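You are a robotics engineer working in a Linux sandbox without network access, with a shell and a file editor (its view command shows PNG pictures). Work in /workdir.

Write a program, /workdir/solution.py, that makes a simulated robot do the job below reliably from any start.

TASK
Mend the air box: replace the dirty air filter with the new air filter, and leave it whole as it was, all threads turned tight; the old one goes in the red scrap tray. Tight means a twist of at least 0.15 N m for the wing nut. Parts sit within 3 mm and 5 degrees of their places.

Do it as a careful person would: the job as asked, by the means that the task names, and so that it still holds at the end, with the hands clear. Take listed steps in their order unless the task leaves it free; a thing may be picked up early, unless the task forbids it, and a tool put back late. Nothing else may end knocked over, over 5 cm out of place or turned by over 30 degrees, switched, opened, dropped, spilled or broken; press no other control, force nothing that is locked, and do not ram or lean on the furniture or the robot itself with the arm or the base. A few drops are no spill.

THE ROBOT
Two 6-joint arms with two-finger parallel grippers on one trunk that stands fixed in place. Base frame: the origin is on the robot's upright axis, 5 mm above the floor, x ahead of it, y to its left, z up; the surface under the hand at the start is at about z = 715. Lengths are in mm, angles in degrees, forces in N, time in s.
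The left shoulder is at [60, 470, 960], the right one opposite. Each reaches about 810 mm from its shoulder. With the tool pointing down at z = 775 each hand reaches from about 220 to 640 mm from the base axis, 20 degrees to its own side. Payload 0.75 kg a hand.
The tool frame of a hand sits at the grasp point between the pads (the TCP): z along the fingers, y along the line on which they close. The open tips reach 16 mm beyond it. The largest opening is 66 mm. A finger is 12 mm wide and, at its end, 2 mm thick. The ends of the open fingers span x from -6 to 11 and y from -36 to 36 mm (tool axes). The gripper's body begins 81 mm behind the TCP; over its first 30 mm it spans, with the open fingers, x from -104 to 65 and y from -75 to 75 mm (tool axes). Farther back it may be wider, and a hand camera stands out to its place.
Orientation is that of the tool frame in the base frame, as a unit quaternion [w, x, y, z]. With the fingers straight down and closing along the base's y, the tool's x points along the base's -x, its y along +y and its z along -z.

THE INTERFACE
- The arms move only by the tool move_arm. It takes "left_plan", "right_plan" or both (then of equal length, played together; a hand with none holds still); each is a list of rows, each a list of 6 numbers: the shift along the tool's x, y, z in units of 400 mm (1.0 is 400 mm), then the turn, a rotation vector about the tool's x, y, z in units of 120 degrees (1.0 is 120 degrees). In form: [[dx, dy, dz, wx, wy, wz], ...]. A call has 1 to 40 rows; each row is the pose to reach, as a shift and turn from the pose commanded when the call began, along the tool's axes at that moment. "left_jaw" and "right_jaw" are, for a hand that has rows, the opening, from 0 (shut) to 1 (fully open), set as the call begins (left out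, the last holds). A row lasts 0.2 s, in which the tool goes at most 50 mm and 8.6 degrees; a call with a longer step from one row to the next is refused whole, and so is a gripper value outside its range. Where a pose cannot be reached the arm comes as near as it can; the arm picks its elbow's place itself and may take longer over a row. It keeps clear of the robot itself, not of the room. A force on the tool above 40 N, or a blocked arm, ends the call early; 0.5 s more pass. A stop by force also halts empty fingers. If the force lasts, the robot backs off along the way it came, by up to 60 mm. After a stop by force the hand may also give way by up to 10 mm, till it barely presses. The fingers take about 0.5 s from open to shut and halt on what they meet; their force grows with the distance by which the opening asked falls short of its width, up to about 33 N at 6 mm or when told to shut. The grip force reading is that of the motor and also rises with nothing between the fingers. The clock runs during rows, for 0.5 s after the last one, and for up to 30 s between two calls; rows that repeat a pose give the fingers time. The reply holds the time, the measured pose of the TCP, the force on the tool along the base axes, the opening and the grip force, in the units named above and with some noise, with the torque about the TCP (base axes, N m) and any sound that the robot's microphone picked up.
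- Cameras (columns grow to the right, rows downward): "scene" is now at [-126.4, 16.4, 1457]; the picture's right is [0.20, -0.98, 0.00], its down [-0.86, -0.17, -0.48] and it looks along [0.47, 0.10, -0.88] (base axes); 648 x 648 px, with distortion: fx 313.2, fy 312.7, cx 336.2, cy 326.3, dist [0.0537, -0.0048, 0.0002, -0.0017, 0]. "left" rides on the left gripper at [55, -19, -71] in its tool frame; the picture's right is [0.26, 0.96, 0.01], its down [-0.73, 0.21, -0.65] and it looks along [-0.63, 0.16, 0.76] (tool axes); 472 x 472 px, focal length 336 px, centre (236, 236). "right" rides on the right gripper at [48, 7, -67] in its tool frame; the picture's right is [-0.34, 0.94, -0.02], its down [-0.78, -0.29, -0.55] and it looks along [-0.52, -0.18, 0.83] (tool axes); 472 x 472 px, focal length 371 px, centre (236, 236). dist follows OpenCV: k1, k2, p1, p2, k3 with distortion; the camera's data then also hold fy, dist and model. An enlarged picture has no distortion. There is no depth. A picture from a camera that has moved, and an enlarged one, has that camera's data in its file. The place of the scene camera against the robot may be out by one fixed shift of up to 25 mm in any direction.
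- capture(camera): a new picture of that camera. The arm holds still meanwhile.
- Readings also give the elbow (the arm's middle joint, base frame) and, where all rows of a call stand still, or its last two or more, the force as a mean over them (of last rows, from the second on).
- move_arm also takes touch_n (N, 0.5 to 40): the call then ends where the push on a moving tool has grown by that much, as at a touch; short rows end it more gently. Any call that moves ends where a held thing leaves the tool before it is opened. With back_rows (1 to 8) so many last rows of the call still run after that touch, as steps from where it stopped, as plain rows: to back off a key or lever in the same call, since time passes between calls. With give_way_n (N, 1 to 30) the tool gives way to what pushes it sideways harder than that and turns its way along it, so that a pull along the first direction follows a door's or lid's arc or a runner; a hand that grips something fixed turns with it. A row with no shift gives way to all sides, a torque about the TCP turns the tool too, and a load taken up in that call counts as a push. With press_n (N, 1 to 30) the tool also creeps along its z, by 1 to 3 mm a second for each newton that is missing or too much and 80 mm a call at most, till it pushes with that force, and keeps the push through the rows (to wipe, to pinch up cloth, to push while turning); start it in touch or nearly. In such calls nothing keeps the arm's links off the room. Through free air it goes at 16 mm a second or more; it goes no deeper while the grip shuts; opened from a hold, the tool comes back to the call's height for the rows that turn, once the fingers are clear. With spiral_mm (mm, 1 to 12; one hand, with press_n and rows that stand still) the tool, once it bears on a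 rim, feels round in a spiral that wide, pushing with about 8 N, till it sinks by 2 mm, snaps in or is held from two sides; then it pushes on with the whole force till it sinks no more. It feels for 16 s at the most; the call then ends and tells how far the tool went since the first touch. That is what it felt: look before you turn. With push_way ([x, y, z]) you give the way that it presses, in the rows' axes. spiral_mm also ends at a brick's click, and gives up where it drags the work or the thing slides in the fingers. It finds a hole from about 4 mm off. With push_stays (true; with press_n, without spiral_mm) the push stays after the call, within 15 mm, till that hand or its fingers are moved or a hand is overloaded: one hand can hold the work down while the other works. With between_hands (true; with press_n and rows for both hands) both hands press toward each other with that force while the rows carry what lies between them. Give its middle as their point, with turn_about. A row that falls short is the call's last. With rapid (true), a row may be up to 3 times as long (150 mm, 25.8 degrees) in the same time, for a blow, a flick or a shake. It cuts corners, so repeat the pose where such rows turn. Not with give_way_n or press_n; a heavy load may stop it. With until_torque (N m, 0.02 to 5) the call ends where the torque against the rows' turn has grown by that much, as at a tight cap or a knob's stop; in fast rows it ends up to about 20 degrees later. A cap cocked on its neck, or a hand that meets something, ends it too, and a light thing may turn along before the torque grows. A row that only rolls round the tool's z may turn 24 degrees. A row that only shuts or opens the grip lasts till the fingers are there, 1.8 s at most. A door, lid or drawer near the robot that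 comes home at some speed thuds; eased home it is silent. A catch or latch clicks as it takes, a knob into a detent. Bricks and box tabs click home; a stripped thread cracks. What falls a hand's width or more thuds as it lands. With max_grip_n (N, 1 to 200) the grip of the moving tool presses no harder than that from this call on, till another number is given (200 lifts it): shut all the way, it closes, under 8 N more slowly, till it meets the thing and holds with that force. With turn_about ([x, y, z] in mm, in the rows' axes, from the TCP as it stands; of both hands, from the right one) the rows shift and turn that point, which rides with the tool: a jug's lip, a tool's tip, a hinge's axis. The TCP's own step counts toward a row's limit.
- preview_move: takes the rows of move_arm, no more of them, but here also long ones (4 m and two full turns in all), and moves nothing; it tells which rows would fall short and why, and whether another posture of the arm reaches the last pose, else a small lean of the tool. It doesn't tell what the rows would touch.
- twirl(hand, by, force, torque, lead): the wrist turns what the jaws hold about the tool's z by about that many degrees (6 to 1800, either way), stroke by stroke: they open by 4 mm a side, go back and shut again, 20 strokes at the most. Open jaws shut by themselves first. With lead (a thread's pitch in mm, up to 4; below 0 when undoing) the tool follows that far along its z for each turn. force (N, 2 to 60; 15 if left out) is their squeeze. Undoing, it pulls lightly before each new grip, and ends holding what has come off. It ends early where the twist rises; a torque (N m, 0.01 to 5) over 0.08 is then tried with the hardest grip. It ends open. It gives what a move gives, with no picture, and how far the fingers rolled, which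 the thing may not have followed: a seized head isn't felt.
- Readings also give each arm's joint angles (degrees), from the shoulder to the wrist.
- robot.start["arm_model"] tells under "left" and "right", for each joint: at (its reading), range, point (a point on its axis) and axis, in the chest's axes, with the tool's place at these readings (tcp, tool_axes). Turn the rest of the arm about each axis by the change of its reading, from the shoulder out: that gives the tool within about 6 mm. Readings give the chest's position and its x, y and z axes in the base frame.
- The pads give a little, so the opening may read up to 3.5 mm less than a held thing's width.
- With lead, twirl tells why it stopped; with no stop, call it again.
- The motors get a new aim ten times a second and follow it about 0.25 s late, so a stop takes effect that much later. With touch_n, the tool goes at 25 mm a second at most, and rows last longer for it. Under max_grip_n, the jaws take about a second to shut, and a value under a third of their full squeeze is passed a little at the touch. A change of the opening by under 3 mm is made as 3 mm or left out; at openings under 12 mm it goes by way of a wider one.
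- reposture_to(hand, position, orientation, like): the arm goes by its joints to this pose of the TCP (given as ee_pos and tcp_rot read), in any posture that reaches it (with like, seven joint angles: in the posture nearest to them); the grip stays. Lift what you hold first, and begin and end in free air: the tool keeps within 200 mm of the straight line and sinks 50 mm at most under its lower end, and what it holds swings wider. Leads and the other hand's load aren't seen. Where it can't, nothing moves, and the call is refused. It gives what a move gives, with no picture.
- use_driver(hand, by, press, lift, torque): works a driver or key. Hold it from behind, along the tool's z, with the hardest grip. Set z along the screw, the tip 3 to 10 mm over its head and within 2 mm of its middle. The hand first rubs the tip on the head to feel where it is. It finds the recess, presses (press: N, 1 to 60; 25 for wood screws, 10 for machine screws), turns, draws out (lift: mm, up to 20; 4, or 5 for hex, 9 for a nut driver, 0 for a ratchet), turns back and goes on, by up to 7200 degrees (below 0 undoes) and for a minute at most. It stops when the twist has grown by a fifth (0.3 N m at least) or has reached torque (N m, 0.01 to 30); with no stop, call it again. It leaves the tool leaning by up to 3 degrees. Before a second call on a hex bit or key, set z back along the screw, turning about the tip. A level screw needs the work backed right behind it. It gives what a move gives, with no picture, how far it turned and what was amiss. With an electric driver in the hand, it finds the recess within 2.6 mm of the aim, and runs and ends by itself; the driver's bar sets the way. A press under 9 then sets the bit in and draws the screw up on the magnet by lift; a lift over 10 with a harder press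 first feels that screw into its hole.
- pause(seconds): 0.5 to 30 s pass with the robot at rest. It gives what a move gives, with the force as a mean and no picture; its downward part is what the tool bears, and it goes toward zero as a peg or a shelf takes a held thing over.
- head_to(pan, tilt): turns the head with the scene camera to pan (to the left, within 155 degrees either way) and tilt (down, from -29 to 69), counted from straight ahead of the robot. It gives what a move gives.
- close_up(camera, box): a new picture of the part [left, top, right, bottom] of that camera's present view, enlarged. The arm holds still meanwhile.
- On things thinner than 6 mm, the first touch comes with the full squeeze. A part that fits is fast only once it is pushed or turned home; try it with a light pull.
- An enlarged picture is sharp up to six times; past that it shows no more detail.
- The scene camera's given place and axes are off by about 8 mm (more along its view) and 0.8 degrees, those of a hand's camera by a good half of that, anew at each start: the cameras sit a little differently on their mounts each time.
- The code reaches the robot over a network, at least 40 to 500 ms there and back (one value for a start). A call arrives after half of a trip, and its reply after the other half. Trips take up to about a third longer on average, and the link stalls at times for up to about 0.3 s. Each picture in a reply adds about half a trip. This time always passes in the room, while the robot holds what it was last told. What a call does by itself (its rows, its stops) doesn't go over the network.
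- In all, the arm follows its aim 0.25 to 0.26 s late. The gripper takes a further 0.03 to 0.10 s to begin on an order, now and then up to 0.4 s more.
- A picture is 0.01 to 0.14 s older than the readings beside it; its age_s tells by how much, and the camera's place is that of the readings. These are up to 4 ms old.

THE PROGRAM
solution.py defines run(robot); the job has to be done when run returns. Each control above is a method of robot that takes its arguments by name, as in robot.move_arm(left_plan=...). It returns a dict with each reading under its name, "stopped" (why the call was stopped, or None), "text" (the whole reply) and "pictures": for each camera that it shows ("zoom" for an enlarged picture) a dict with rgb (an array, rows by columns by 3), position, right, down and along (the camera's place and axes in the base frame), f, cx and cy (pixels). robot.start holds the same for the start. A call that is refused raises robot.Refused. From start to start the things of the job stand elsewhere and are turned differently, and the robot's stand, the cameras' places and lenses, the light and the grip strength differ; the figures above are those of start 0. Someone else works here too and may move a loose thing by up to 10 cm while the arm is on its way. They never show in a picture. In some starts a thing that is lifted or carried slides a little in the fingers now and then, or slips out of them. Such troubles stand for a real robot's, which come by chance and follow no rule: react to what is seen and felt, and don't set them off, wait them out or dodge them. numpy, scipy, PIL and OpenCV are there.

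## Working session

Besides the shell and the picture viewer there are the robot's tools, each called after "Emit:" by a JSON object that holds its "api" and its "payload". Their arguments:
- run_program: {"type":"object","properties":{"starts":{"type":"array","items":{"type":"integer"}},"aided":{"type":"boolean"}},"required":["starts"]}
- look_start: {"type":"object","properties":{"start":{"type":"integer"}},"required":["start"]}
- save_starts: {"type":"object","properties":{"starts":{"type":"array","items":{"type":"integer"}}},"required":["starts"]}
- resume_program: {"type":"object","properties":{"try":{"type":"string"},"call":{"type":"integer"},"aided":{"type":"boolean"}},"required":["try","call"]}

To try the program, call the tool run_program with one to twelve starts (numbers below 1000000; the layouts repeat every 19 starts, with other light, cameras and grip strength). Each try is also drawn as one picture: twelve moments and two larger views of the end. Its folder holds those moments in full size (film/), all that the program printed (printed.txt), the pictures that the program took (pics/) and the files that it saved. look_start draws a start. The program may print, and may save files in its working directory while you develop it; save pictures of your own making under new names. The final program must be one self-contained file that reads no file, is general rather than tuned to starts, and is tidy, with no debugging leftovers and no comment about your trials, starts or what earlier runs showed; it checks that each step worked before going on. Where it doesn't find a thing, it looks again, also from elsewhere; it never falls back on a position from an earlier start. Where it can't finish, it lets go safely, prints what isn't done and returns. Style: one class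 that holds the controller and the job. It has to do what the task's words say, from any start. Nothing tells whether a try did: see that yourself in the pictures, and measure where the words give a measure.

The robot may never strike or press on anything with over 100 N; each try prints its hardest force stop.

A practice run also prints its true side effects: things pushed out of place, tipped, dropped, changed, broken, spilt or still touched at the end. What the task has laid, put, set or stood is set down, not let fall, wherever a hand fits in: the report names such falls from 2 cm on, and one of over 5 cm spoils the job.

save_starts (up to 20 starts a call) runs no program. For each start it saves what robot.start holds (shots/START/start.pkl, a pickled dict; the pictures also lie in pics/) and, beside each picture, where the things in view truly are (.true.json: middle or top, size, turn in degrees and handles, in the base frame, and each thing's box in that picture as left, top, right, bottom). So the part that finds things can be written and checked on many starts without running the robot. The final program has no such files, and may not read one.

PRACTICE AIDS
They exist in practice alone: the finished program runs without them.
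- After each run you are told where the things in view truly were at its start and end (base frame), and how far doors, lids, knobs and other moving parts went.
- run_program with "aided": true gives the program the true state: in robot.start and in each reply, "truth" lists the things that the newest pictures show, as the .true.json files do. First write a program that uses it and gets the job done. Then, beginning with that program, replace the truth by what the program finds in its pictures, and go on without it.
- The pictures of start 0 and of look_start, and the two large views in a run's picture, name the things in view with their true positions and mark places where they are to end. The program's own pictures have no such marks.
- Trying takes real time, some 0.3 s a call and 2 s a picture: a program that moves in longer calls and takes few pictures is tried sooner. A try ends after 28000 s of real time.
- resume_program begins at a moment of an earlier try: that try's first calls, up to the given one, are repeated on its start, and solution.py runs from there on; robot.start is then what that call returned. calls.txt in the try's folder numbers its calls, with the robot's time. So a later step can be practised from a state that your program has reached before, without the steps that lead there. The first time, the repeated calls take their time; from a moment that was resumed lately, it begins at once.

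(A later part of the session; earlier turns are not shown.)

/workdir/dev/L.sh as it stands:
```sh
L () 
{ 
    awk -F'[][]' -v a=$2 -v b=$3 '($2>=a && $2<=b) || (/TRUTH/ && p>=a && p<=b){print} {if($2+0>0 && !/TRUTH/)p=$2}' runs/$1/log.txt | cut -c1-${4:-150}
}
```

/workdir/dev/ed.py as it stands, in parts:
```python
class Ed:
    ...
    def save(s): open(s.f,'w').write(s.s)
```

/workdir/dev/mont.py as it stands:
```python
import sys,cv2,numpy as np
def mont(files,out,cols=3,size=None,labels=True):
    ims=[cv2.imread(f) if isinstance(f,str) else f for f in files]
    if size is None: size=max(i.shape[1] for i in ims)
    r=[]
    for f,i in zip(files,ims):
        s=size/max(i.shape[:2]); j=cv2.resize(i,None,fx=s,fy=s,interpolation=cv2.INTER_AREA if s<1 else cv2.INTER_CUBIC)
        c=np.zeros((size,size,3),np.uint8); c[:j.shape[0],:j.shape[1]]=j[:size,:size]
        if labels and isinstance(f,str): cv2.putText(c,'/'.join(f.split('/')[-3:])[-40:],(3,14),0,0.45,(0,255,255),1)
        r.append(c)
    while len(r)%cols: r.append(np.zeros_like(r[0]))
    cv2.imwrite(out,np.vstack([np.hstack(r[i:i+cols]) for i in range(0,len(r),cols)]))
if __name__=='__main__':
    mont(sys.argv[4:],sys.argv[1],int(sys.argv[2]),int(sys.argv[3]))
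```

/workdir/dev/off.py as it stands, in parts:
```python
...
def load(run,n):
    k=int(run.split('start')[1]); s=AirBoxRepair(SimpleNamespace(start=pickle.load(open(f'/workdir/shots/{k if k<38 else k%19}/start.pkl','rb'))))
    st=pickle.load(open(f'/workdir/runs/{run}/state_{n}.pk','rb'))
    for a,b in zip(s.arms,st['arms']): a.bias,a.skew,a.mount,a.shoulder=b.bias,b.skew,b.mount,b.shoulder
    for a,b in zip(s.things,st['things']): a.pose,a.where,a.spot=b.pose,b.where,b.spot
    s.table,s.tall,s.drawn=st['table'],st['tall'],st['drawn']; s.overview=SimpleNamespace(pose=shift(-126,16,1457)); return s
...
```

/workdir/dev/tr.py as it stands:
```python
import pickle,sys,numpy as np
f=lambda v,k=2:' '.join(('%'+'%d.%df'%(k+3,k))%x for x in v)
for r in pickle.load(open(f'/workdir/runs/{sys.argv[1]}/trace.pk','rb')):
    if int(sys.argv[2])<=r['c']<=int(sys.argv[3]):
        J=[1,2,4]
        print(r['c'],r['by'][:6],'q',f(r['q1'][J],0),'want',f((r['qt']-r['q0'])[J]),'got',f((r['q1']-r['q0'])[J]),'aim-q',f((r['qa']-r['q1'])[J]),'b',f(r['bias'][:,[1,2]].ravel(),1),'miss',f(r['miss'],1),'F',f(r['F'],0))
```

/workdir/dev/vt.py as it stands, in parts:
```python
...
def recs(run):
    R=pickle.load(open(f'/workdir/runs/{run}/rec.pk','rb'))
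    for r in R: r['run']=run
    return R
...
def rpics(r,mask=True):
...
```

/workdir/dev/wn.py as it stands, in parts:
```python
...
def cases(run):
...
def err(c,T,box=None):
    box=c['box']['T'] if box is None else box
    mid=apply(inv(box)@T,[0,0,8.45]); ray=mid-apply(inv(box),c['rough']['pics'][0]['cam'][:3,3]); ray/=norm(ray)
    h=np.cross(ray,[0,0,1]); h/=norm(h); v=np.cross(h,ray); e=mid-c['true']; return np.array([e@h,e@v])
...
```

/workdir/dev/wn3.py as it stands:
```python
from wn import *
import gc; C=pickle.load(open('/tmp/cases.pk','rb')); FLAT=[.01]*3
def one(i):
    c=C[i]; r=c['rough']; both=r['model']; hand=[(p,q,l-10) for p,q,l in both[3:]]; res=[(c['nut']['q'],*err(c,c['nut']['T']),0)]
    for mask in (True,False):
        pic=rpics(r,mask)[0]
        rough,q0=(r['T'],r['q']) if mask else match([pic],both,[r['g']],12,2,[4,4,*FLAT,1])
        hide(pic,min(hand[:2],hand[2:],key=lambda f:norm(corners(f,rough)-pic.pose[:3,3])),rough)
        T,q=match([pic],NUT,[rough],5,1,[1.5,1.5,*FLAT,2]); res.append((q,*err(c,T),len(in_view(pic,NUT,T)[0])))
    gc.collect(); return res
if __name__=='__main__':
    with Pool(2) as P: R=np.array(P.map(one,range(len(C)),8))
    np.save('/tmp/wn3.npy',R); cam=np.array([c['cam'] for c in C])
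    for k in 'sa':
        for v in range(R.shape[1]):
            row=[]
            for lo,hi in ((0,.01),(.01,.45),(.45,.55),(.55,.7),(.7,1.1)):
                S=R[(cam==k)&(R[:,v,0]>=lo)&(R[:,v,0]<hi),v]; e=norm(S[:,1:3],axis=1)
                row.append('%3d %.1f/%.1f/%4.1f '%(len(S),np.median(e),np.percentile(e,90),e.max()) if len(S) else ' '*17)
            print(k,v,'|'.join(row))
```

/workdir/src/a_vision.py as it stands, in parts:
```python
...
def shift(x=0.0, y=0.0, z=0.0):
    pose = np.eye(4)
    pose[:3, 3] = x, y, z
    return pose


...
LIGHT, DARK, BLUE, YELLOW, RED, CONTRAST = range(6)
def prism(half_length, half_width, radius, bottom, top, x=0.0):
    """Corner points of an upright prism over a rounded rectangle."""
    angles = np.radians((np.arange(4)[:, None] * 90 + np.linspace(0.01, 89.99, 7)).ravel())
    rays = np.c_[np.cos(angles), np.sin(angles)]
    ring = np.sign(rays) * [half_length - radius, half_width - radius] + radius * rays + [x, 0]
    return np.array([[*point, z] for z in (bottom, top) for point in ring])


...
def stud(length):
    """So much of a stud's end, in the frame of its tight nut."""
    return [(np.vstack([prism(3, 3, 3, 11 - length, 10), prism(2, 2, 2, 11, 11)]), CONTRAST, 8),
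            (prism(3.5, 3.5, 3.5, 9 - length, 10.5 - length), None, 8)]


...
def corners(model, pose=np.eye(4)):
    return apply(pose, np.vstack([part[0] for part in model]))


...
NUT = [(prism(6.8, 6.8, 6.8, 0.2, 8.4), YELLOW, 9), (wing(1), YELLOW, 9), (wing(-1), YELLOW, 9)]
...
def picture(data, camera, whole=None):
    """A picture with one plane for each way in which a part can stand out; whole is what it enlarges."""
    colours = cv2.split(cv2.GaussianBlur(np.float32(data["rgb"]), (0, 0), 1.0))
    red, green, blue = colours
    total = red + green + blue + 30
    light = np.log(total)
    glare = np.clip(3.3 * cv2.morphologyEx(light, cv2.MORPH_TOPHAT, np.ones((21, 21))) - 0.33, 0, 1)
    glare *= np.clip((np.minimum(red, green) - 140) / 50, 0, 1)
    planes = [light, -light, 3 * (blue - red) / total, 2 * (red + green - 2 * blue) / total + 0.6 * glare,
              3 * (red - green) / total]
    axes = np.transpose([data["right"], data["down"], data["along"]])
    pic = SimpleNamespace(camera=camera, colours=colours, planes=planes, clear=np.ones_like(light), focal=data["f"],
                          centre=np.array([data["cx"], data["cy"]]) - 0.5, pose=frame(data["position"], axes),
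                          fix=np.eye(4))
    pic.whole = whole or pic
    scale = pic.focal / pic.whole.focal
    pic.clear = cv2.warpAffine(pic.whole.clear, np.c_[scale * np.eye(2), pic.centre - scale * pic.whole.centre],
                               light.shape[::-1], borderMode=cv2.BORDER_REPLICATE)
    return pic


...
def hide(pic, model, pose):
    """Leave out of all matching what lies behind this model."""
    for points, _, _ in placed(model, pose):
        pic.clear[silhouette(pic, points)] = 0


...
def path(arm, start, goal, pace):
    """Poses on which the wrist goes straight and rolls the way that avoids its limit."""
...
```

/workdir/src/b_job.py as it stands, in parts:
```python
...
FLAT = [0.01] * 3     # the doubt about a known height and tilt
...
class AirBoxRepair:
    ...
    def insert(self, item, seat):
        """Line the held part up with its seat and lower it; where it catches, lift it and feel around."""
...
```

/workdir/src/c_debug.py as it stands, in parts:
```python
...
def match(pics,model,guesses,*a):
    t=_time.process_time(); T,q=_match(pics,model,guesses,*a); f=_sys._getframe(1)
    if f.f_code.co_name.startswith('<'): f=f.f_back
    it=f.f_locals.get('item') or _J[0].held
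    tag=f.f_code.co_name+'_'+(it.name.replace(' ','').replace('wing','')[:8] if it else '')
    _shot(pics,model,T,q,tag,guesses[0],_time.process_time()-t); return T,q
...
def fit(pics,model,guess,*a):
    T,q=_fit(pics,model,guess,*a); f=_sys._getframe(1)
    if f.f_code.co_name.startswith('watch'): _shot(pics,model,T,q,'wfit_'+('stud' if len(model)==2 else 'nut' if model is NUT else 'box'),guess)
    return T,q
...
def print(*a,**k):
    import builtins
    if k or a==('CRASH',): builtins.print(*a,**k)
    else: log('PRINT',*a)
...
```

View /tmp/m.png

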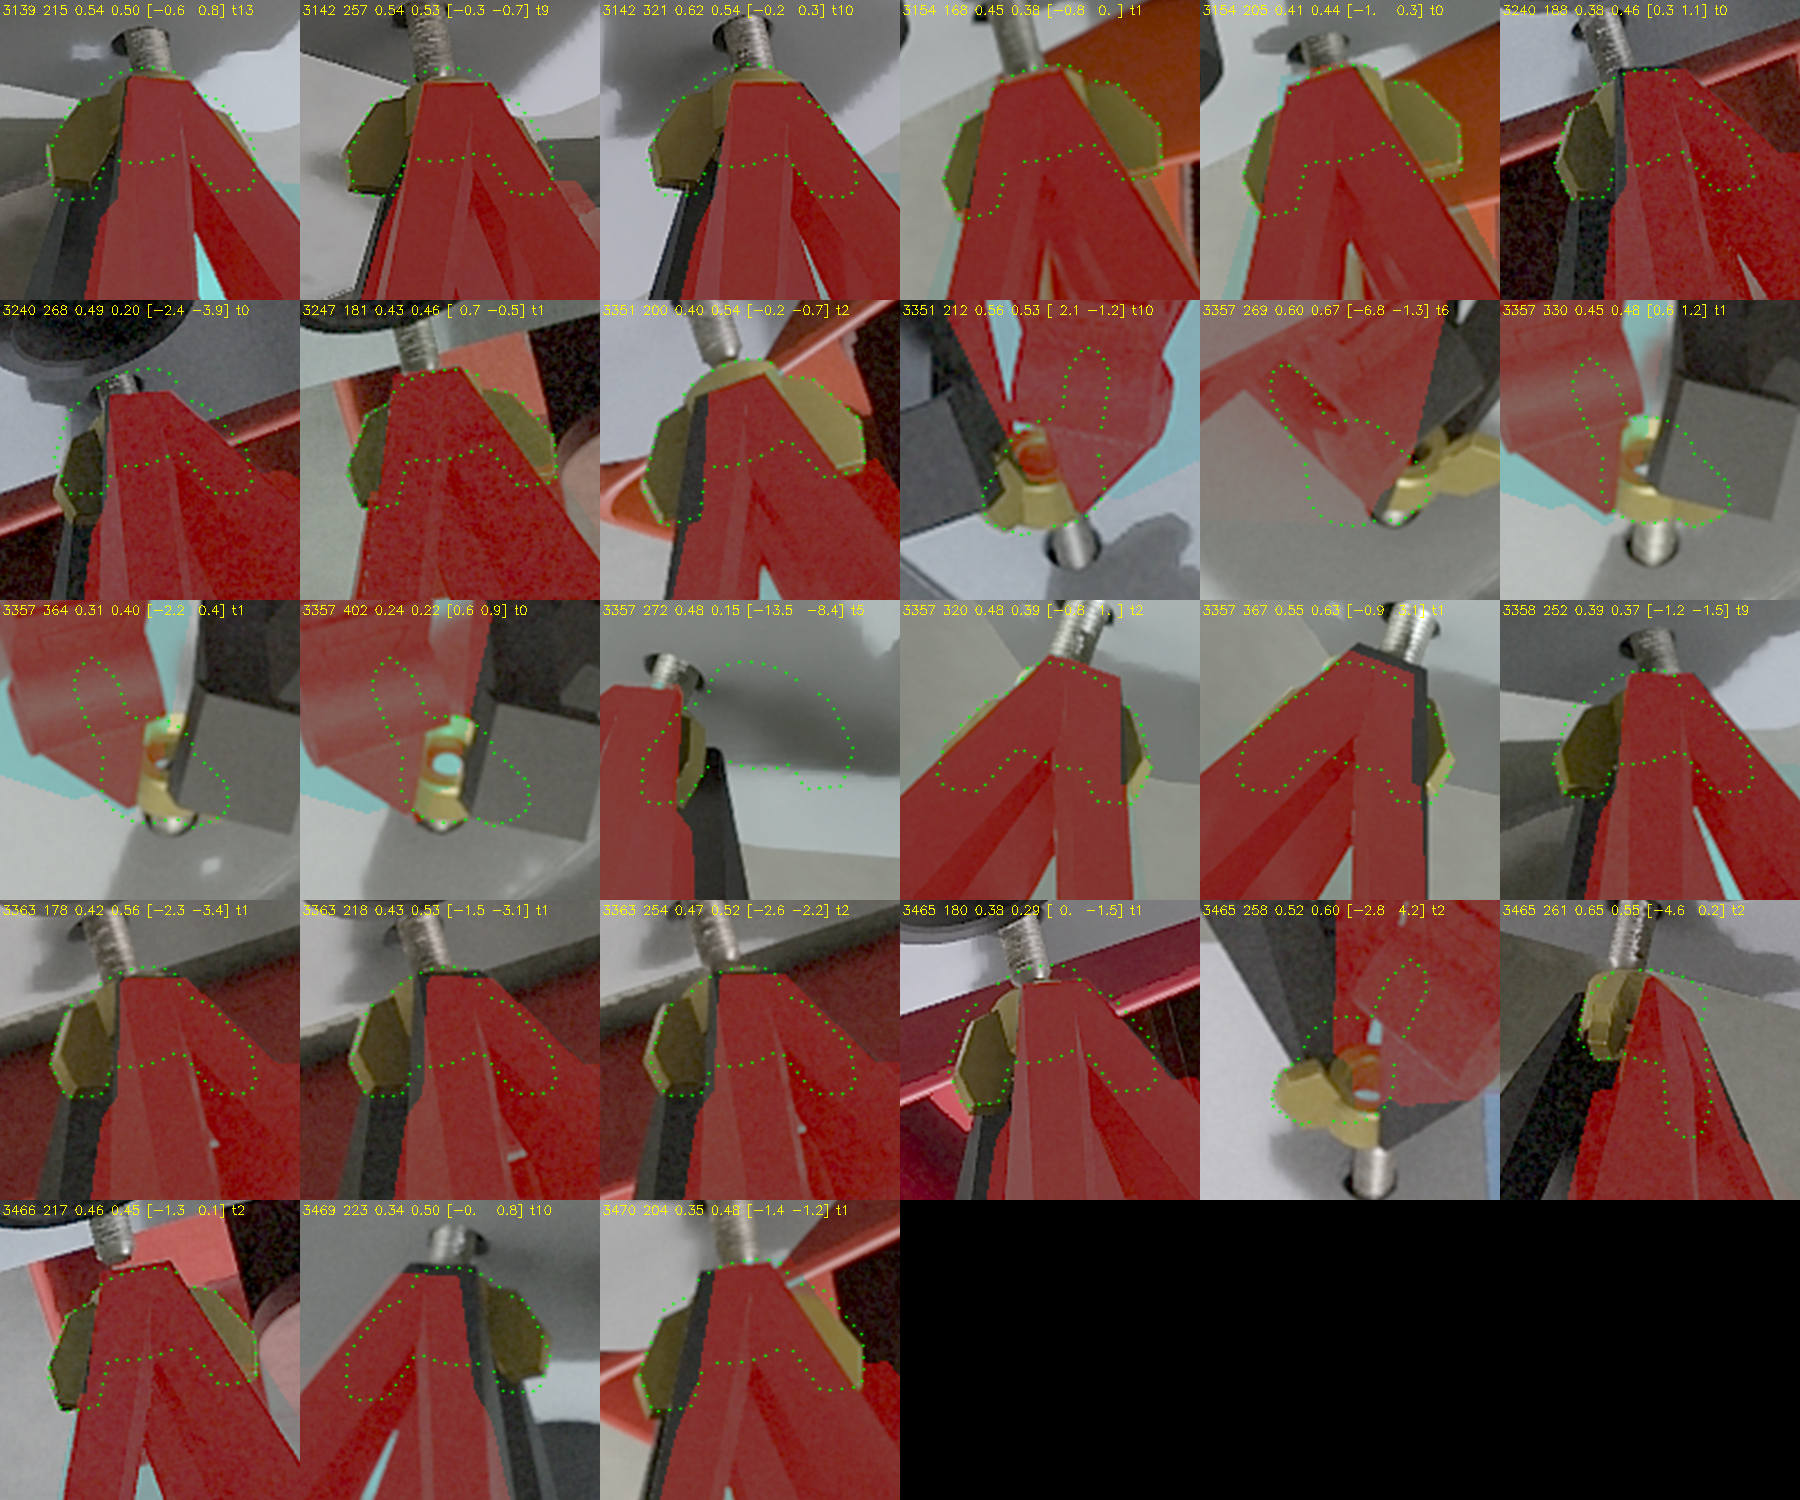

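```bash
cd /workdir && python3 - <<'E'
import pickle,glob,numpy as np
np.set_printoptions(precision=1,suppress=True,linewidth=200)
for by,held in (('unscrew',None),('insert','nut')):
    X=[]
    for f in sorted(glob.glob('runs/03[1-4]*/trace.pk')):
        for r in pickle.load(open(f,'rb')):
            if r['by']==by and (held is None or held in (r['held'] or '')): X.append((r['miss'][2],r['F'][2]))
    X=np.array(X); print(by,len(X)); print(' miss',np.percentile(X[:,0],[0,2,5,10,25,50,75,90,100])); print(' Fz',np.percentile(X[:,1],[0,2,5,10,25,50,75,90,100]))
    print(X[np.argsort(X[:,1])[:8]].tolist().__repr__()[:0],X[np.argsort(X[:,1])[:10]].T,X[np.argsort(X[:,0])[:10]].T)
E
cd dev; sed -i 's/2 \* (red + green - 2 \* blue) \/ total + 0.6 \* glare/4.6 * (np.minimum(red, green) - blue) \/ total + 0.6 * glare/' ../src/a_vision.py; sed -i 's/for mask in (True,False)/for mask in (False,)/' wn3.py; cp /tmp/wn3.npy /tmp/wn3_old.npy; python3 wn3.py
```

```text
unscrew 94
 miss [-2.2 -2.  -1.3 -1.1 -0.5 -0.2  0.3  1.3  4.1]
 Fz [-8.6 -8.4 -8.2 -8.  -7.6 -7.  -6.5 -5.9 -2.5]
 [[-0.2  0.6  0.3 -0.1 -0.4 -0.4  0.3 -0.4 -0.9 -0.1]
 [-8.6 -8.4 -8.4 -8.4 -8.3 -8.2 -8.2 -8.2 -8.1 -8. ]] [[-2.2 -2.1 -2.  -1.6 -1.4 -1.3 -1.2 -1.2 -1.1 -1.1]
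 [-6.9 -7.9 -6.6 -7.7 -6.6 -7.4 -6.7 -6.3 -6.5 -7.5]]
insert 46
 miss [-3.4 -2.5 -1.4 -1.2 -1.  -0.4  1.1  1.9  2.3]
 Fz [-8.7 -8.7 -8.  -7.8 -7.6 -6.9 -6.3 -5.6 -2.9]
 [[-1.2 -0.4 -0.4 -1.  -0.4 -0.1 -0.8  0.8 -0.8  1.1]
 [-8.7 -8.7 -8.  -7.9 -7.8 -7.8 -7.8 -7.7 -7.7 -7.6]] [[-3.4 -2.4 -1.5 -1.3 -1.2 -1.2 -1.2 -1.1 -1.1 -1.1]
 [-7.5 -5.7 -6.7 -7.6 -6.8 -7.6 -8.7 -7.2 -7.  -7.4]]
s 0  29 10.9/14.0/14.3 |  3 10.6/12.5/13.0 |  9 1.2/2.9/ 5.1 | 29 1.1/2.4/ 5.8 |277 0.9/1.6/ 2.3 
s 1                  |  7 1.1/1.4/ 1.4 | 10 1.8/5.9/11.9 |  9 1.6/6.1/ 6.8 |321 0.9/1.7/ 2.3 
a 0   5 3.2/3.3/ 3.4 | 37 1.8/3.9/10.6 | 26 1.4/4.1/ 4.4 | 52 1.0/2.9/ 4.2 |227 1.0/1.8/ 2.5 
a 1                  |  8 1.8/6.2/16.0 | 12 1.4/2.6/ 4.6 | 54 1.2/3.4/ 3.9 |273 1.0/1.8/ 4.0 
```

```bash
cd /workdir && cat > dev/yc.py <<'E'
from vt import *
import gc
from multiprocessing import Pool
cv2.setNumThreads(1)
def one(run):
    R=[r for r in recs(run) if ('nut' in r['tag'] or 'secondnu' in r['tag']) and r['tag'].split('_')[0] in ('sight','examine')]; out=[]
    for i,r in enumerate(R):
        if r['tag'].startswith('sight_') and 'hold' not in r['tag'] and i%8 and r['q']>.7: continue
        T,q=fit(rpics(r),r['model'],r['T'],[2,2,2,.3,.3,3]); out.append((run,r['n'],r['tag'][:7],r['q'],q,norm((T-r['T'])[:3,3]))); gc.collect()
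    return out
if __name__=='__main__':
    with Pool(2) as P: O=sum(P.map(one,[f.split('/')[-2] for f in sorted(glob.glob('/workdir/runs/03[1-4]*/rec.pk'))]),[])
    for t in ('sight_f','sight_s','sight_h','examine'):
        X=np.array([o[3:] for o in O if o[2]==t]); print(t,len(X),np.percentile(X[:,1]-X[:,0],[0,1,5,50,95,99,100]),(X[:,0]<.55).sum(),(X[:,1]<.55).sum())
    for o in O:
        if o[4]<o[3]-.12 or (o[3]<.55)!=(o[4]<.55): print(o[:3],np.array(o[3:]))
E
cd dev; time python3 yc.py; python3 tr.py 035_start69 0 300 | grep "_main" | awk '$1==33||$1==68||$1==89||$1==118||$1==145||$1==168||$1==189||$1==217||$1==240||$1==255'
```

```text
sight_f 277 [-0.28 -0.02 -0.02  0.    0.02  0.04  0.12] 9 9
sight_s 215 [-0.37 -0.05 -0.    0.    0.02  0.09  0.15] 8 8
sight_h 349 [-0.21 -0.07 -0.05  0.    0.09  0.41  0.75] 17 8
examine 97 [-0.02 -0.02 -0.01  0.    0.07  0.18  0.18] 19 19
('031_start34', 35, 'sight_h') [0.54 0.91 0.07]
('031_start34', 36, 'sight_h') [0.54 0.91 0.06]
('031_start39', 28, 'sight_h') [0.44 0.6  2.86]
('031_start39', 208, 'sight_h') [0.55 0.59 0.5 ]
('031_start54', 35, 'sight_h') [0.47 0.93 0.4 ]
('031_start54', 36, 'sight_h') [0.53 0.93 0.56]
('032_start30', 334, 'sight_s') [0.5  0.13 0.32]
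('032_start34', 35, 'sight_h') [0.54 0.95 0.06]
('032_start34', 36, 'sight_h') [0.54 0.95 0.13]
('032_start48', 16, 'sight_f') [0.54 0.56 0.71]
('033_start51', 202, 'sight_h') [0.62 0.54 0.18]
('033_start57', 266, 'sight_h') [0.47 0.56 0.12]
('033_start58', 246, 'sight_h') [0.57 0.5  0.35]
('033_start58', 260, 'sight_h') [0.57 0.5  0.63]
('033_start61', 32, 'sight_h') [0.21 0.95 2.79]
('033_start61', 33, 'sight_h') [0.37 0.16 1.02]
('034_start68', 50, 'sight_h') [0.51 0.82 0.01]
('034_start68', 51, 'sight_h') [0.51 0.82 0.04]
('034_start69', 226, 'sight_f') [0.64 0.36 0.18]
33 _main q  50  55  74 want -0.35 -0.32  0.67 got  0.16 -0.29  1.00 aim-q -3.38 -0.79  0.05 b  0.2  0.0 -0.1  0.0 miss -1.8 -1.7 -5.2 F  -7  -8 -14
68 _main q  48  55  74 want -0.34 -0.33  0.68 got -0.60 -1.26  1.13 aim-q -2.78 -0.11  0.06 b -0.0 -0.2 -0.1  0.1 miss  2.2  2.5  7.3 F  16  18  -2
89 _main q  48  56  74 want -0.34 -0.34  0.68 got -0.63 -0.44  0.71 aim-q -2.73 -0.87  0.31 b -0.0 -0.2 -0.0 -0.2 miss  0.6  0.8  3.4 F  -2  -2  -6
118 _main q  50  55  75 want -0.35 -0.31  0.66 got -0.05 -0.45  0.83 aim-q -3.27 -0.75  0.16 b  0.1 -0.1 -0.1 -0.0 miss  0.3 -1.0 -2.2 F  -2  -4 -12
145 _main q  49  55  74 want -0.34 -0.34  0.67 got -0.05 -0.72  0.99 aim-q -3.25 -0.22 -0.14 b  0.1  0.2 -0.2 -0.1 miss  0.3 -0.1 -0.9 F  -2  -2  -6
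168 _main q  49  56  73 want -0.35 -0.33  0.67 got -0.21 -0.77  1.09 aim-q -3.09 -0.18 -0.27 b  0.1  0.2 -0.2 -0.2 miss  0.5  0.1  0.9 F   3   3  -6
189 _main q  50  54  74 want -0.34 -0.32  0.67 got  0.03 -0.96  1.18 aim-q -3.26 -0.14 -0.30 b  0.1  0.0 -0.1 -0.3 miss  0.4  0.2 -0.5 F  -3  -2  -6
217 _main q  50  55  75 want -0.35 -0.31  0.66 got -0.02 -0.04  0.66 aim-q -3.31 -0.91  0.34 b  0.1  0.1 -0.1 -0.2 miss -1.4 -1.5 -4.6 F  -5  -9 -14
240 _main q  49  55  75 want -0.34 -0.33  0.67 got -0.38 -0.26  0.89 aim-q -2.96 -0.67  0.06 b  0.0  0.2 -0.3 -0.1 miss -0.7 -0.8  0.0 F  -0   0  -7
255 _main q  50  55  75 want -0.34 -0.33  0.67 got -0.12 -0.54  0.99 aim-q -3.30 -0.31 -0.12 b -0.0  0.3 -0.3  0.1 miss -0.2 -0.6 -1.1 F  -1  -2  -7
real	0m53.628s
user	1m11.099s
sys	0m3.081s
```

```bash
cd /workdir && cat > dev/wn5.py <<'E'
from wn import *
import gc; C=pickle.load(open('/tmp/cases.pk','rb')); FLAT=[.01]*3
FULL=stud(11)[:1]+[(prism(4.1,4.1,4.1,0,0),DARK,7)]
def one(i):
    c=C[i]; r=c['rough']; both=r['model']; hand=[(p,q,l-10) for p,q,l in both[3:]]
    pic=rpics(r,False)[0]
    rough,q0=match([pic],both,[r['g']],12,2,[4,4,*FLAT,1])
    hide(pic,min(hand[:2],hand[2:],key=lambda f:norm(corners(f,rough)-pic.pose[:3,3])),rough)
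    T,q=match([pic],NUT,[rough],5,1,[1.5,1.5,*FLAT,2]); res=[(q,*err(c,T),c['box']['q'])]
    hide(pic,both,T); box=c['box']['T']; foot=box@shift(64*np.sign(c['true'][0]),0,80)
    for f in (lambda:fit([pic],stud(8),foot,[.5,.5,*FLAT,.01],(5,3,3)),lambda:match([pic],stud(8),[foot],4,1,[.5,.5,*FLAT,.01]),lambda:fit([pic],FULL,foot,[.7,.7,*FLAT,.01]),lambda:match([pic],FULL,[foot],5,1,[.7,.7,*FLAT,.01])):
        F,qs=f(); res.append((qs,*err(c,foot@inv(F)@T),norm((F-foot)[:3,3])))
    gc.collect(); return res
if __name__=='__main__':
    with Pool(2) as P: R=np.array(P.map(one,range(len(C)),8))
    np.save('/tmp/wn5.npy',R); cam=np.array([c['cam'] for c in C])
    for k in 'sa':
        S=R[(cam==k)&(R[:,0,0]>.55)]; e0=norm(S[:,0,1:3],axis=1); print(k,len(S),'box only',np.percentile(e0,[50,75,90,97,100]).round(2).tolist())
        for v in range(1,5):
            for th in (.45,.55,.7):
                use=S[:,v,0]>th; e=np.where(use,norm(S[:,v,1:3],axis=1),e0); print('  ',v,th,use.sum(),np.percentile(e,[50,75,90,97,100]).round(2).tolist())
E
cd dev; time python3 wn5.py
```

```text
s 330 box only [0.94, 1.3, 1.69, 2.0, 6.78]
   1 0.45 0 [0.94, 1.3, 1.69, 2.0, 6.78]
   1 0.55 0 [0.94, 1.3, 1.69, 2.0, 6.78]
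   1 0.7 0 [0.94, 1.3, 1.69, 2.0, 6.78]
   2 0.45 23 [0.98, 1.47, 1.98, 4.16, 6.78]
   2 0.55 13 [0.96, 1.39, 1.77, 3.37, 6.78]
   2 0.7 3 [0.95, 1.31, 1.69, 2.13, 6.78]
   3 0.45 181 [0.97, 1.34, 1.83, 2.2, 6.78]
   3 0.55 103 [0.92, 1.33, 1.76, 2.2, 6.78]
   3 0.7 14 [0.93, 1.31, 1.69, 2.0, 6.78]
   4 0.45 210 [1.05, 1.56, 2.16, 4.72, 6.78]
   4 0.55 120 [0.95, 1.4, 1.92, 2.37, 6.78]
   4 0.7 15 [0.93, 1.31, 1.69, 2.0, 6.78]
a 327 box only [0.99, 1.45, 1.97, 3.24, 4.0]
   1 0.45 107 [0.98, 1.41, 1.96, 3.24, 4.0]
   1 0.55 87 [0.98, 1.42, 1.95, 3.24, 4.0]
   1 0.7 40 [0.98, 1.44, 1.96, 3.24, 4.0]
   2 0.45 190 [1.16, 1.95, 3.16, 4.72, 6.68]
   2 0.55 140 [1.08, 1.65, 2.79, 3.71, 5.89]
   2 0.7 79 [1.03, 1.54, 2.22, 3.4, 5.06]
   3 0.45 287 [0.95, 1.36, 1.85, 3.33, 4.0]
   3 0.55 234 [0.98, 1.4, 1.84, 3.33, 4.0]
   3 0.7 94 [0.98, 1.44, 1.89, 3.33, 4.0]
   4 0.45 315 [1.04, 1.46, 1.95, 2.98, 6.79]
   4 0.55 277 [1.04, 1.45, 1.86, 3.42, 6.79]
   4 0.7 120 [1.01, 1.47, 1.87, 3.4, 4.0]
real	2m56.752s
user	4m29.432s
sys	0m2.430s
```

```bash
cd /workdir/dev && python3 - <<'E'
from wn import *
C=pickle.load(open('/tmp/cases.pk','rb')); R=np.load('/tmp/wn5.npy')
np.set_printoptions(precision=2)
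for c,r in zip(C,R):
    if r[0,0]>.55 and (norm(r[0,1:3])>2.3 or r[4,0]>.55 and norm(r[4,1:3])>2.3): print(c['run'],c['n'],c['cam'],c['tilt'],r[0],r[3],r[4])
E
python3 mont.py /tmp/m.png 2 700 ../runs/033_start63/{177,178}_*.jpg
```

```text
031_start39 233 s 10 [ 0.86 -0.03  0.82  0.77] [ 0.44 -0.39  1.24  0.66] [ 0.57 -4.24  0.45  4.24]
031_start42 324 s 10 [ 0.81 -0.19  0.04  0.87] [ 0.44 -0.61  0.45  0.65] [ 0.57  4.48 -0.81  4.78]
032_start30 204 s 0 [ 0.76 -0.89  0.08  0.86] [ 0.49 -1.26  0.19  0.39] [ 0.56 -4.76 -0.26  3.9 ]
032_start43 219 a 0 [0.8  0.39 0.16 0.74] [0.47 0.41 0.32 0.33] [0.75 1.64 3.09 6.04]
032_start52 192 s 1 [0.87 0.1  1.65 0.92] [0.48 0.08 1.79 0.18] [0.59 0.64 2.27 0.96]
032_start52 267 a 1 [ 0.85 -1.83  0.23  0.72] [ 0.65 -2.58  0.51  0.97] [ 0.65 -2.58  0.51  0.97]
033_start57 269 s 6 [ 0.58 -6.68 -1.15  0.7 ] [ 0.   -6.68 -1.15  0.  ] [ 0.13 -6.83  0.59  2.05]
033_start57 275 s 5 [0.58 3.45 4.81 0.7 ] [0.57 2.86 5.01 0.64] [0.64 3.02 5.34 0.77]
033_start57 360 a 1 [ 0.69 -1.26  2.13  0.82] [ 0.78 -0.89  2.4   0.66] [ 0.78 -0.89  2.4   0.66]
033_start57 367 a 1 [ 0.62 -0.89  3.1   0.82] [ 0.79 -0.62  3.37  0.63] [ 0.79 -0.62  3.37  0.63]
033_start57 382 a 1 [ 0.62 -0.92  2.77  0.81] [ 0.65 -0.76  2.92  0.35] [ 0.65 -0.76  2.92  0.35]
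033_start61 247 s 1 [ 0.78 -0.63 -0.75  0.79] [ 0.39 -0.5  -0.46  0.37] [ 0.6  -4.37 -1.4   3.82]
033_start61 374 s 1 [ 0.8  -0.44 -1.05  0.81] [ 0.48 -0.24 -0.79  0.37] [ 0.56 -4.42 -1.62  4.03]
033_start63 178 a 1 [ 0.74 -2.25 -3.31  0.58] [ 0.32 -2.95 -3.17  0.75] [ 0.47 -6.41 -0.84  6.37]
033_start63 186 a 0 [ 0.65 -2.16 -3.24  0.57] [ 0.42 -2.86 -3.13  0.73] [ 0.61 -6.39 -2.29  4.61]
033_start63 193 a 1 [ 0.62 -1.55 -3.05  0.57] [ 0.25 -2.28 -2.98  0.74] [ 0.52 -2.34 -0.7   4.8 ]
033_start63 201 a 1 [ 0.68 -1.21 -3.31  0.58] [ 0.25 -1.82 -3.41  0.63] [ 0.45 -1.98 -0.86  4.92]
033_start63 209 a 1 [ 0.69 -1.53 -3.37  0.57] [ 0.39 -2.23 -3.38  0.7 ] [ 0.53 -2.32 -0.99  4.87]
033_start63 218 a 1 [ 0.65 -1.04 -3.32  0.56] [ 0.31 -1.72 -3.26  0.69] [ 0.45 -1.84 -0.7   5.27]
033_start63 225 a 1 [ 0.61 -1.56 -3.04  0.56] [ 0.35 -2.3  -3.02  0.74] [ 0.53 -2.38 -0.7   4.78]
033_start63 232 a 2 [ 0.69 -1.57 -2.91  0.58] [ 0.36 -2.27 -2.88  0.7 ] [ 0.65 -2.41 -0.6   4.75]
033_start63 239 a 2 [ 0.71 -2.1  -3.05  0.58] [ 0.35 -2.84 -3.02  0.73] [ 0.53 -2.89 -0.69  4.81]
033_start63 247 a 1 [ 0.6  -1.36 -2.39  0.58] [ 0.37 -2.04 -2.39  0.68] [ 0.61 -5.64  0.12  6.55]
033_start63 254 a 2 [ 0.68 -1.59 -2.52  0.61] [ 0.36 -2.34 -2.49  0.75] [ 0.48 -2.39 -0.12  4.89]
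033_start63 262 a 2 [ 0.59 -1.86 -2.84  0.59] [ 0.25 -2.53 -2.79  0.67] [ 0.43 -2.67 -0.28  5.16]
034_start62 324 a 1 [ 0.77  0.42 -0.94  0.56] [ 0.42  0.62 -0.91  0.2 ] [ 0.72  0.55 -2.33  3.16]
034_start62 421 s 0 [ 0.85  1.38 -1.86  0.59] [ 0.    1.38 -1.86  0.  ] [0.16 4.55 0.8  4.66]
034_start65 172 a 1 [ 0.84 -0.48  0.22  0.79] [ 0.48 -0.26  0.2   0.22] [ 0.64 -2.59  0.83  2.53]
034_start65 233 s 1 [0.85 0.89 1.4  0.92] [0.56 0.76 1.83 0.53] [0.66 0.51 2.31 1.15]
034_start65 241 s 0 [0.86 1.58 1.52 0.93] [0.71 1.1  2.03 0.78] [0.71 1.1  2.03 0.78]
034_start65 303 s 2 [0.85 1.49 1.46 0.94] [0.72 1.57 1.99 0.62] [0.72 1.57 1.99 0.62]
034_start65 310 s 1 [0.88 1.77 0.81 0.95] [0.6  1.79 1.23 0.5 ] [0.68 1.56 1.8  1.19]
034_start65 328 a 1 [ 0.86 -2.4   0.43  0.91] [ 0.67 -1.94  0.61  0.59] [ 0.67 -1.94  0.61  0.59]
034_start65 336 a 5 [ 0.87 -2.32  1.06  0.92] [ 0.65 -1.82  1.21  0.57] [ 0.65 -1.82  1.21  0.57]
034_start65 343 a 2 [ 0.85 -2.39  0.8   0.91] [ 0.74 -1.69  1.15  1.03] [ 0.74 -1.69  1.15  1.03]
034_start65 358 a 1 [ 0.85 -2.34  0.74  0.9 ] [ 0.77 -1.62  1.07  1.  ] [ 0.77 -1.62  1.07  1.  ]
034_start67 274 s 0 [0.83 1.12 0.59 0.9 ] [0.   1.12 0.59 0.  ] [0.55 1.05 2.11 2.05]
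034_start70 263 s 1 [ 0.83 -0.46 -0.43  0.89] [ 0.46 -1.28 -0.36  0.83] [ 0.59 -5.48 -0.64  5.02]
034_start73 187 a 1 [ 0.82 -0.61  0.01  0.83] [ 0.51 -0.86  0.11  0.35] [ 0.63 -2.68 -1.08  3.26]
```

View /tmp/m.png

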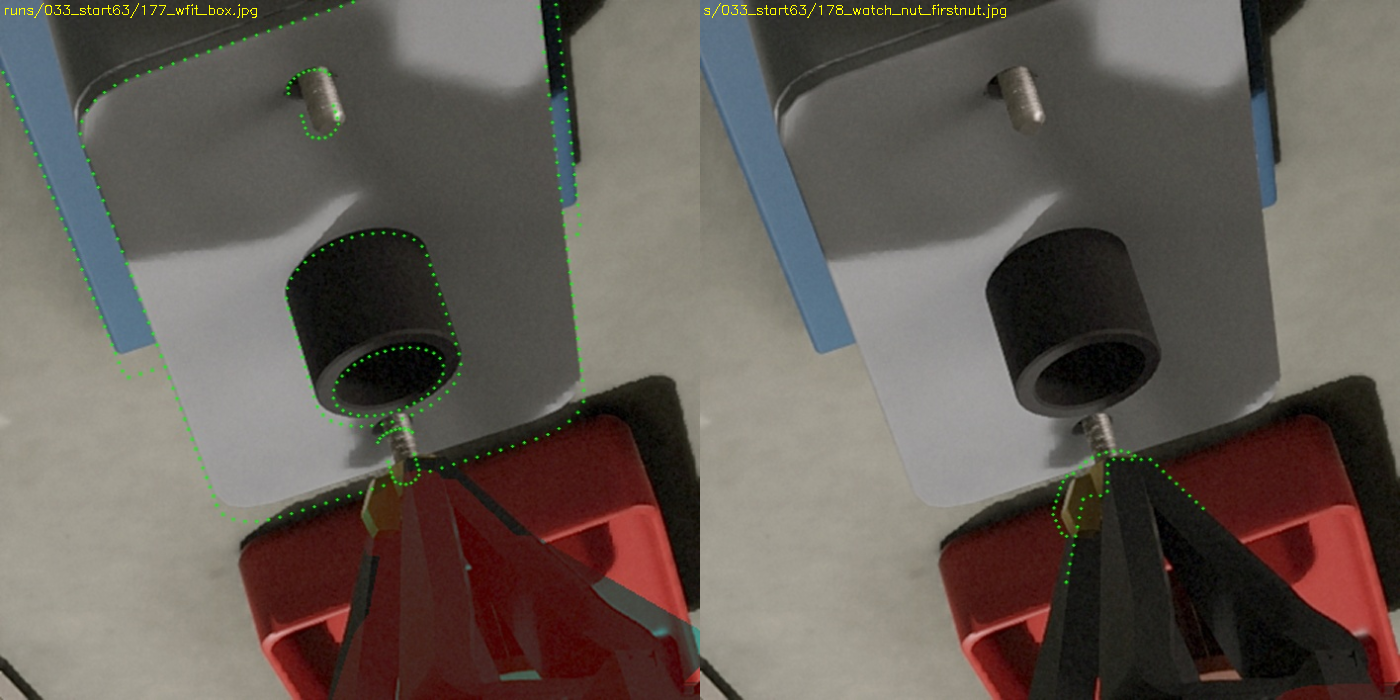

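```bash
cd /workdir && grep "registered\|calibrate \[" runs/033_start63/log.txt | grep -v " s q" | cut -c1-120 | head -40; python3 - <<'E'
import sys; sys.path.insert(0,'dev')
from wn import *
C=pickle.load(open('/tmp/cases.pk','rb'))
D={}
for c in C: D.setdefault((c['run'],c['rough']['tag'][10:13],c['cam']),[]).append((c['box']['q'],c['box']['n']))
for k,v in D.items():
    if np.median([x[0] for x in v])<.7: print(k,len(v),np.median([x[0] for x in v]).round(2),v[0][1])
E
```

```text
[23]   calibrate [2.8 -2.9 -3.6] [0.8 -2.3 -1.7]
[36]   calibrate [2.6 0.1 0.9] [3.3 1.3 -0.2]
[362]   #64 registered_ l q 0.78 [303.1 -27.2 733 84.1 2.5] chg [11.7 -19.5 19.6 -2.5 -0.3 0.9] 
[363]   #65 registered_ l q 0.88 [291.7 -9.2 712.3 83.6 0.4] chg [0.2 -1.6 -1.1 -0.1 0.4 0.3] 
[364]   #66 registered_ r q 0.78 [258.5 -20 695.2 83.9 4.4] chg [-32.9 -12.3 -18.2 -3.1 3.1 0.5] 
[365]   #67 registered_ r q 0.75 [292 -3.4 710.1 81.6 1.2] chg [0.6 4.2 -3.3 -0.6 1 -1.6] 
[408]   #75 registered_ l q 0.82 [302.9 -26.6 733.8 84.2 2.4] chg [11.6 -18.9 20.4 -2.4 -0.3 1] 
[409]   #76 registered_ l q 0.84 [291.5 -8.6 712.8 83.6 0.4] chg [0.1 -0.9 -0.6 0 0.4 0.4] 
[410]   #77 registered_ r q 0.78 [291.2 -9.6 714.8 83.1 0.3] chg [-0.2 -2 1.4 -0.3 0 -0.1] 
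[411]   #78 registered_ r q 0.73 [291.4 -7.3 713.3 83.3 0] chg [0 0.3 -0.1 0 0 0.1] 
[417]   #82 registered_ l q 0.82 [291.5 -8.9 712.3 83.1 0.1] chg [0.1 -1.2 -1.1 0.1 0.1 -0.1] 
[418]   #83 registered_ l q 0.85 [291.4 -7.7 713.4 83.2 0] chg [0 -0.1 0 0 0 0] 
[419]   #84 registered_ r q 0.79 [291.1 -9.4 714.7 83.1 0.4] chg [-0.3 -1.8 1.3 -0.4 -0.1 -0.1] 
[420]   #85 registered_ r q 0.71 [291.5 -7.4 713.4 83.2 0] chg [0.1 0.2 0 0 0 0] 
[487]   #112 registered_ l q 0.72 [291.6 -8.9 712.3 83.2 0.1] chg [0.1 -1.2 -1.1 0.1 0.1 -0.1] 
[488]   #113 registered_ l q 0.81 [291.3 -7.4 713.7 83.2 0] chg [-0.1 0.3 0.3 0 0 0] 
[489]   #114 registered_ r q 0.72 [258.9 -20 696.1 83.8 3.9] chg [-32.6 -12.3 -17.3 -2.7 2.8 0.5] 
[490]   #115 registered_ r q 0.70 [292.3 -1.8 709.5 81.6 0.9] chg [0.9 5.8 -3.9 0.3 0.8 -1.7] 
[496]   #119 registered_ l q 0.77 [291.7 -9.2 712 83.2 0.1] chg [0.3 -1.6 -1.5 0.1 0.1 -0.1] 
[497]   #120 registered_ l q 0.87 [291.5 -8 713.1 83.2 0] chg [0 -0.4 -0.3 0 0 0] 
[498]   #121 registered_ r q 0.77 [291.3 -8.8 713.5 83.3 0.6] chg [-0.1 -1.2 0.1 -0.6 0 0] 
[499]   #122 registered_ r q 0.74 [291.2 -9 713.7 83.3 0.8] chg [-0.2 -1.4 0.3 -0.8 0.2 0] 
[566]   #145 registered_ l q 0.70 [291.1 -7.7 713 83 0.3] chg [-0.3 0 -0.4 0.3 0.2 -0.2] 
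[567]   #146 registered_ l q 0.68 [291.1 -7 713.9 82.9 0.1] chg [-0.2 0.8 0.5 0.1 0.1 -0.4] 
[568]   #147 registered_ r q 0.58 [258.3 -23.3 698.9 83.7 4.9] chg [-33.1 -15.5 -14.5 -3.7 3.2 0.4] 
[569]   #148 registered_ r q 0.47 [291.7 -5.8 715.7 81.5 2.6] chg [0.3 1.9 2.3 2.6 0.6 -1.7] 
[575]   #152 registered_ l q 0.76 [292.4 -9.1 713.4 83.8 0.6] chg [0.5 -1.4 0 -0.6 0.1 0.5] 
[576]   #153 registered_ l q 0.76 [292 -8.5 712.5 83.6 0.6] chg [0.1 -0.8 -0.9 -0.5 0.2 0.4] 
[577]   #154 registered_ r q 0.72 [292.2 -5 709 83.2 2.1] chg [0.3 2.7 -4.4 -2 0.5 -0.1] 
[578]   #155 registered_ r q 0.60 [292.6 -1.3 709.7 83.1 1.2] chg [0.6 6.4 -3.7 -1.1 0.5 -0.1] 
[804]   #281 registered_ l q 0.78 [302.3 -25 735.2 84.7 3.1] chg [12 -18.3 20.5 -3.1 0 1] 
[805]   #282 registered_ l q 0.74 [290.8 -8.1 713.2 84.1 0.8] chg [0.5 -1.4 -1.5 -0.5 0.7 0.4] 
[806]   #283 registered_ r q 0.73 [291.1 -8.8 711.9 83.6 1.2] chg [0.8 -2 -2.7 -1.2 0 0] 
[807]   #284 registered_ r q 0.67 [290.1 -7.1 714.2 83.7 1.2] chg [-0.2 -0.4 -0.5 -1.2 0.1 0] 
[813]   #288 registered_ l q 0.80 [290.3 -7 714.9 83.9 0] chg [-0.1 -0.2 0.2 0 0 0.2] 
[814]   #289 registered_ l q 0.75 [290.4 -6.4 714.5 83.7 0.1] chg [0.1 0.3 -0.2 0.1 0 0] 
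[815]   #290 registered_ r q 0.71 [290.4 -7 715.1 83.7 0.1] chg [0.1 -0.3 0.4 0 -0.1 0.1] 
[816]   #291 registered_ r q 0.67 [290.1 -7.5 714.8 83.7 0.2] chg [-0.3 -0.8 0.2 -0.1 0.1 0] 
[997]   #354 registered_ l q 0.79 [290.7 -7.8 714.4 84.1 0.1] chg [-1.1 -0.8 1.3 -0.1 0 0.1] 
[998]   #355 registered_ l q 0.73 [292 -6 713.4 84.1 0.2] chg [0.1 1 0.3 0.2 -0.1 0.1] 
('031_start19', 'sec', 's') 2 0.68 241
('031_start33', 'fir', 's') 2 0.52 186
('031_start33', 'sec', 's') 2 0.64 242
('032_start34', 'fir', 'a') 3 0.61 193
('032_start38', 'fir', 's') 2 0.63 183
('032_start43', 'fir', 'a') 2 0.7 209
('032_start44', 'fir', 's') 2 0.69 166
('032_start45', 'fir', 'a') 2 0.7 191
('032_start45', 'sec', 'a') 5 0.65 255
('032_start46', 'fir', 's') 2 0.63 171
('033_start30', 'fir', 'a') 3 0.69 192
('033_start30', 'sec', 'a') 3 0.69 256
('033_start57', 'fir', 's') 2 0.67 202
('033_start59', 'sec', 'a') 3 0.62 223
('033_start63', 'fir', 's') 12 0.68 173
('033_start63', 'fir', 'a') 12 0.58 177
('034_start62', 'fir', 'a') 11 0.55 183
('034_start62', 'sec', 's') 3 0.59 403
('034_start67', 'fir', 'a') 3 0.67 188
('034_start67', 'sec', 'a') 4 0.64 252
('034_start69', 'fir', 'a') 9 0.65 197
('034_start70', 'sec', 'a') 2 0.69 266
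```

```bash
cd /workdir && . dev/L.sh; L 034_start62 630 690 120 | grep "registered\|wfit_box"; L 034_start62 1300 1400 120 | grep "registered_ s\|wfit_box"; python3 dev/mont.py /tmp/m.png 3 560 runs/034_start62/{165,183,403}_*.jpg runs/034_start69/197_*.jpg runs/031_start33/186_*.jpg runs/032_start34/193_*.jpg
```

```text
[631]   #151 wfit_box s q 0.75 [392 -81.6 708.7 34.1 0] chg [0.4 0.2 0 0 0 0] 
[632]   #153 wfit_box l q 0.90 [391.8 -81.8 708.7 34.4 0] chg [0.2 0 0 0 0 0.3] 
[641]   #155 registered_ s q 0.70 [393.6 -82.1 705 34.3 0.2] chg [2 -0.3 -3.7 0.2 0 0.2] 
[642]   #156 registered_ s q 0.84 [394 -82.2 704.6 34.1 0.1] chg [3.1 -0.5 -4.1 0 0.1 -0.2] 
[643]   #157 registered_ l q 0.91 [391.5 -82 708.4 34.5 0.4] chg [0.4 -0.3 -0.4 0.4 -0.1 0.4] 
[644]   #158 registered_ l q 0.93 [391.2 -81.9 708.6 34.1 0.1] chg [0 -0.3 -0.1 0.1 0.1 0] 
[645]   #159 registered_ r q 0.78 [393.8 -69.7 697.9 35.8 2.2] chg [2.6 12 -10.9 -2.2 -0.5 1.8] 
[646]   #160 registered_ r q 0.82 [391.3 -77.6 703.7 36.5 1] chg [0.1 4.1 -5 -0.9 -0.4 2.5] 
[650]   #162 registered_ s q 0.84 [389.4 -81 712.3 34.1 0.1] chg [-1.8 0.7 3.6 0 -0.1 0.1] 
[651]   #163 registered_ s q 0.87 [388.9 -81 713.1 34.1 0.1] chg [-3 0.4 4.4 -0.1 -0.1 -0.1] 
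[652]   #164 registered_ l q 0.90 [391.5 -81.6 709.4 34.2 0.8] chg [-0.4 -0.1 0.7 -0.6 -0.5 0.1] 
[653]   #165 registered_ l q 0.91 [392.2 -81.5 708.9 34.2 0.9] chg [0.2 0.1 0.2 -0.7 -0.6 0.2] 
[654]   #166 registered_ r q 0.86 [390.9 -82.4 709.8 34.1 0.4] chg [-1.1 -0.8 1.1 0.4 0 0] 
[655]   #167 registered_ r q 0.85 [391.8 -82.3 709.7 34 0.4] chg [-0.1 -0.8 1 0.4 -0.2 -0.1] 
[683]   #171 wfit_box s q 0.83 [392.1 -81.6 708.7 34.2 0] chg [0.1 -0.1 0 0 0 0.1] 
[684]   #175 wfit_box l q 0.61 [392.3 -81.6 708.7 34.2 0] chg [0.3 -0.1 0 0 0 0.1] 
[1363]   #371 registered_ s q 0.70 [416.8 -118 707 22.3 1.1] chg [-0.5 2.2 -3.8 -0.9 -0.6 -0.2] 
[1364]   #372 registered_ s q 0.70 [416.7 -118.3 707.1 22.3 1.2] chg [2.9 -1.1 -3.8 -1 -0.5 -0.1] 
[1372]   #378 registered_ s q 0.73 [415.1 -117.3 709.6 22.4 0.3] chg [1.3 0 -1.2 0.2 -0.2 0.1] 
[1373]   #379 registered_ s q 0.70 [414.2 -117.5 710.4 22.3 0] chg [0 -0.4 -0.4 0 0 -0.1] 
[1397]   #387 wfit_box s q 0.64 [414 -117.4 710.8 22.3 0] chg [0.1 0 0 0 0 0] 
[1398]   #391 wfit_box l q 0.81 [413.8 -117.6 710.8 22.4 0] chg [-0.1 -0.2 0 0 0 0.1] 
[1400]   #395 wfit_box s q 0.63 [414 -117.4 710.8 22.3 0] chg [0.1 0 0 0 0 0] 
```

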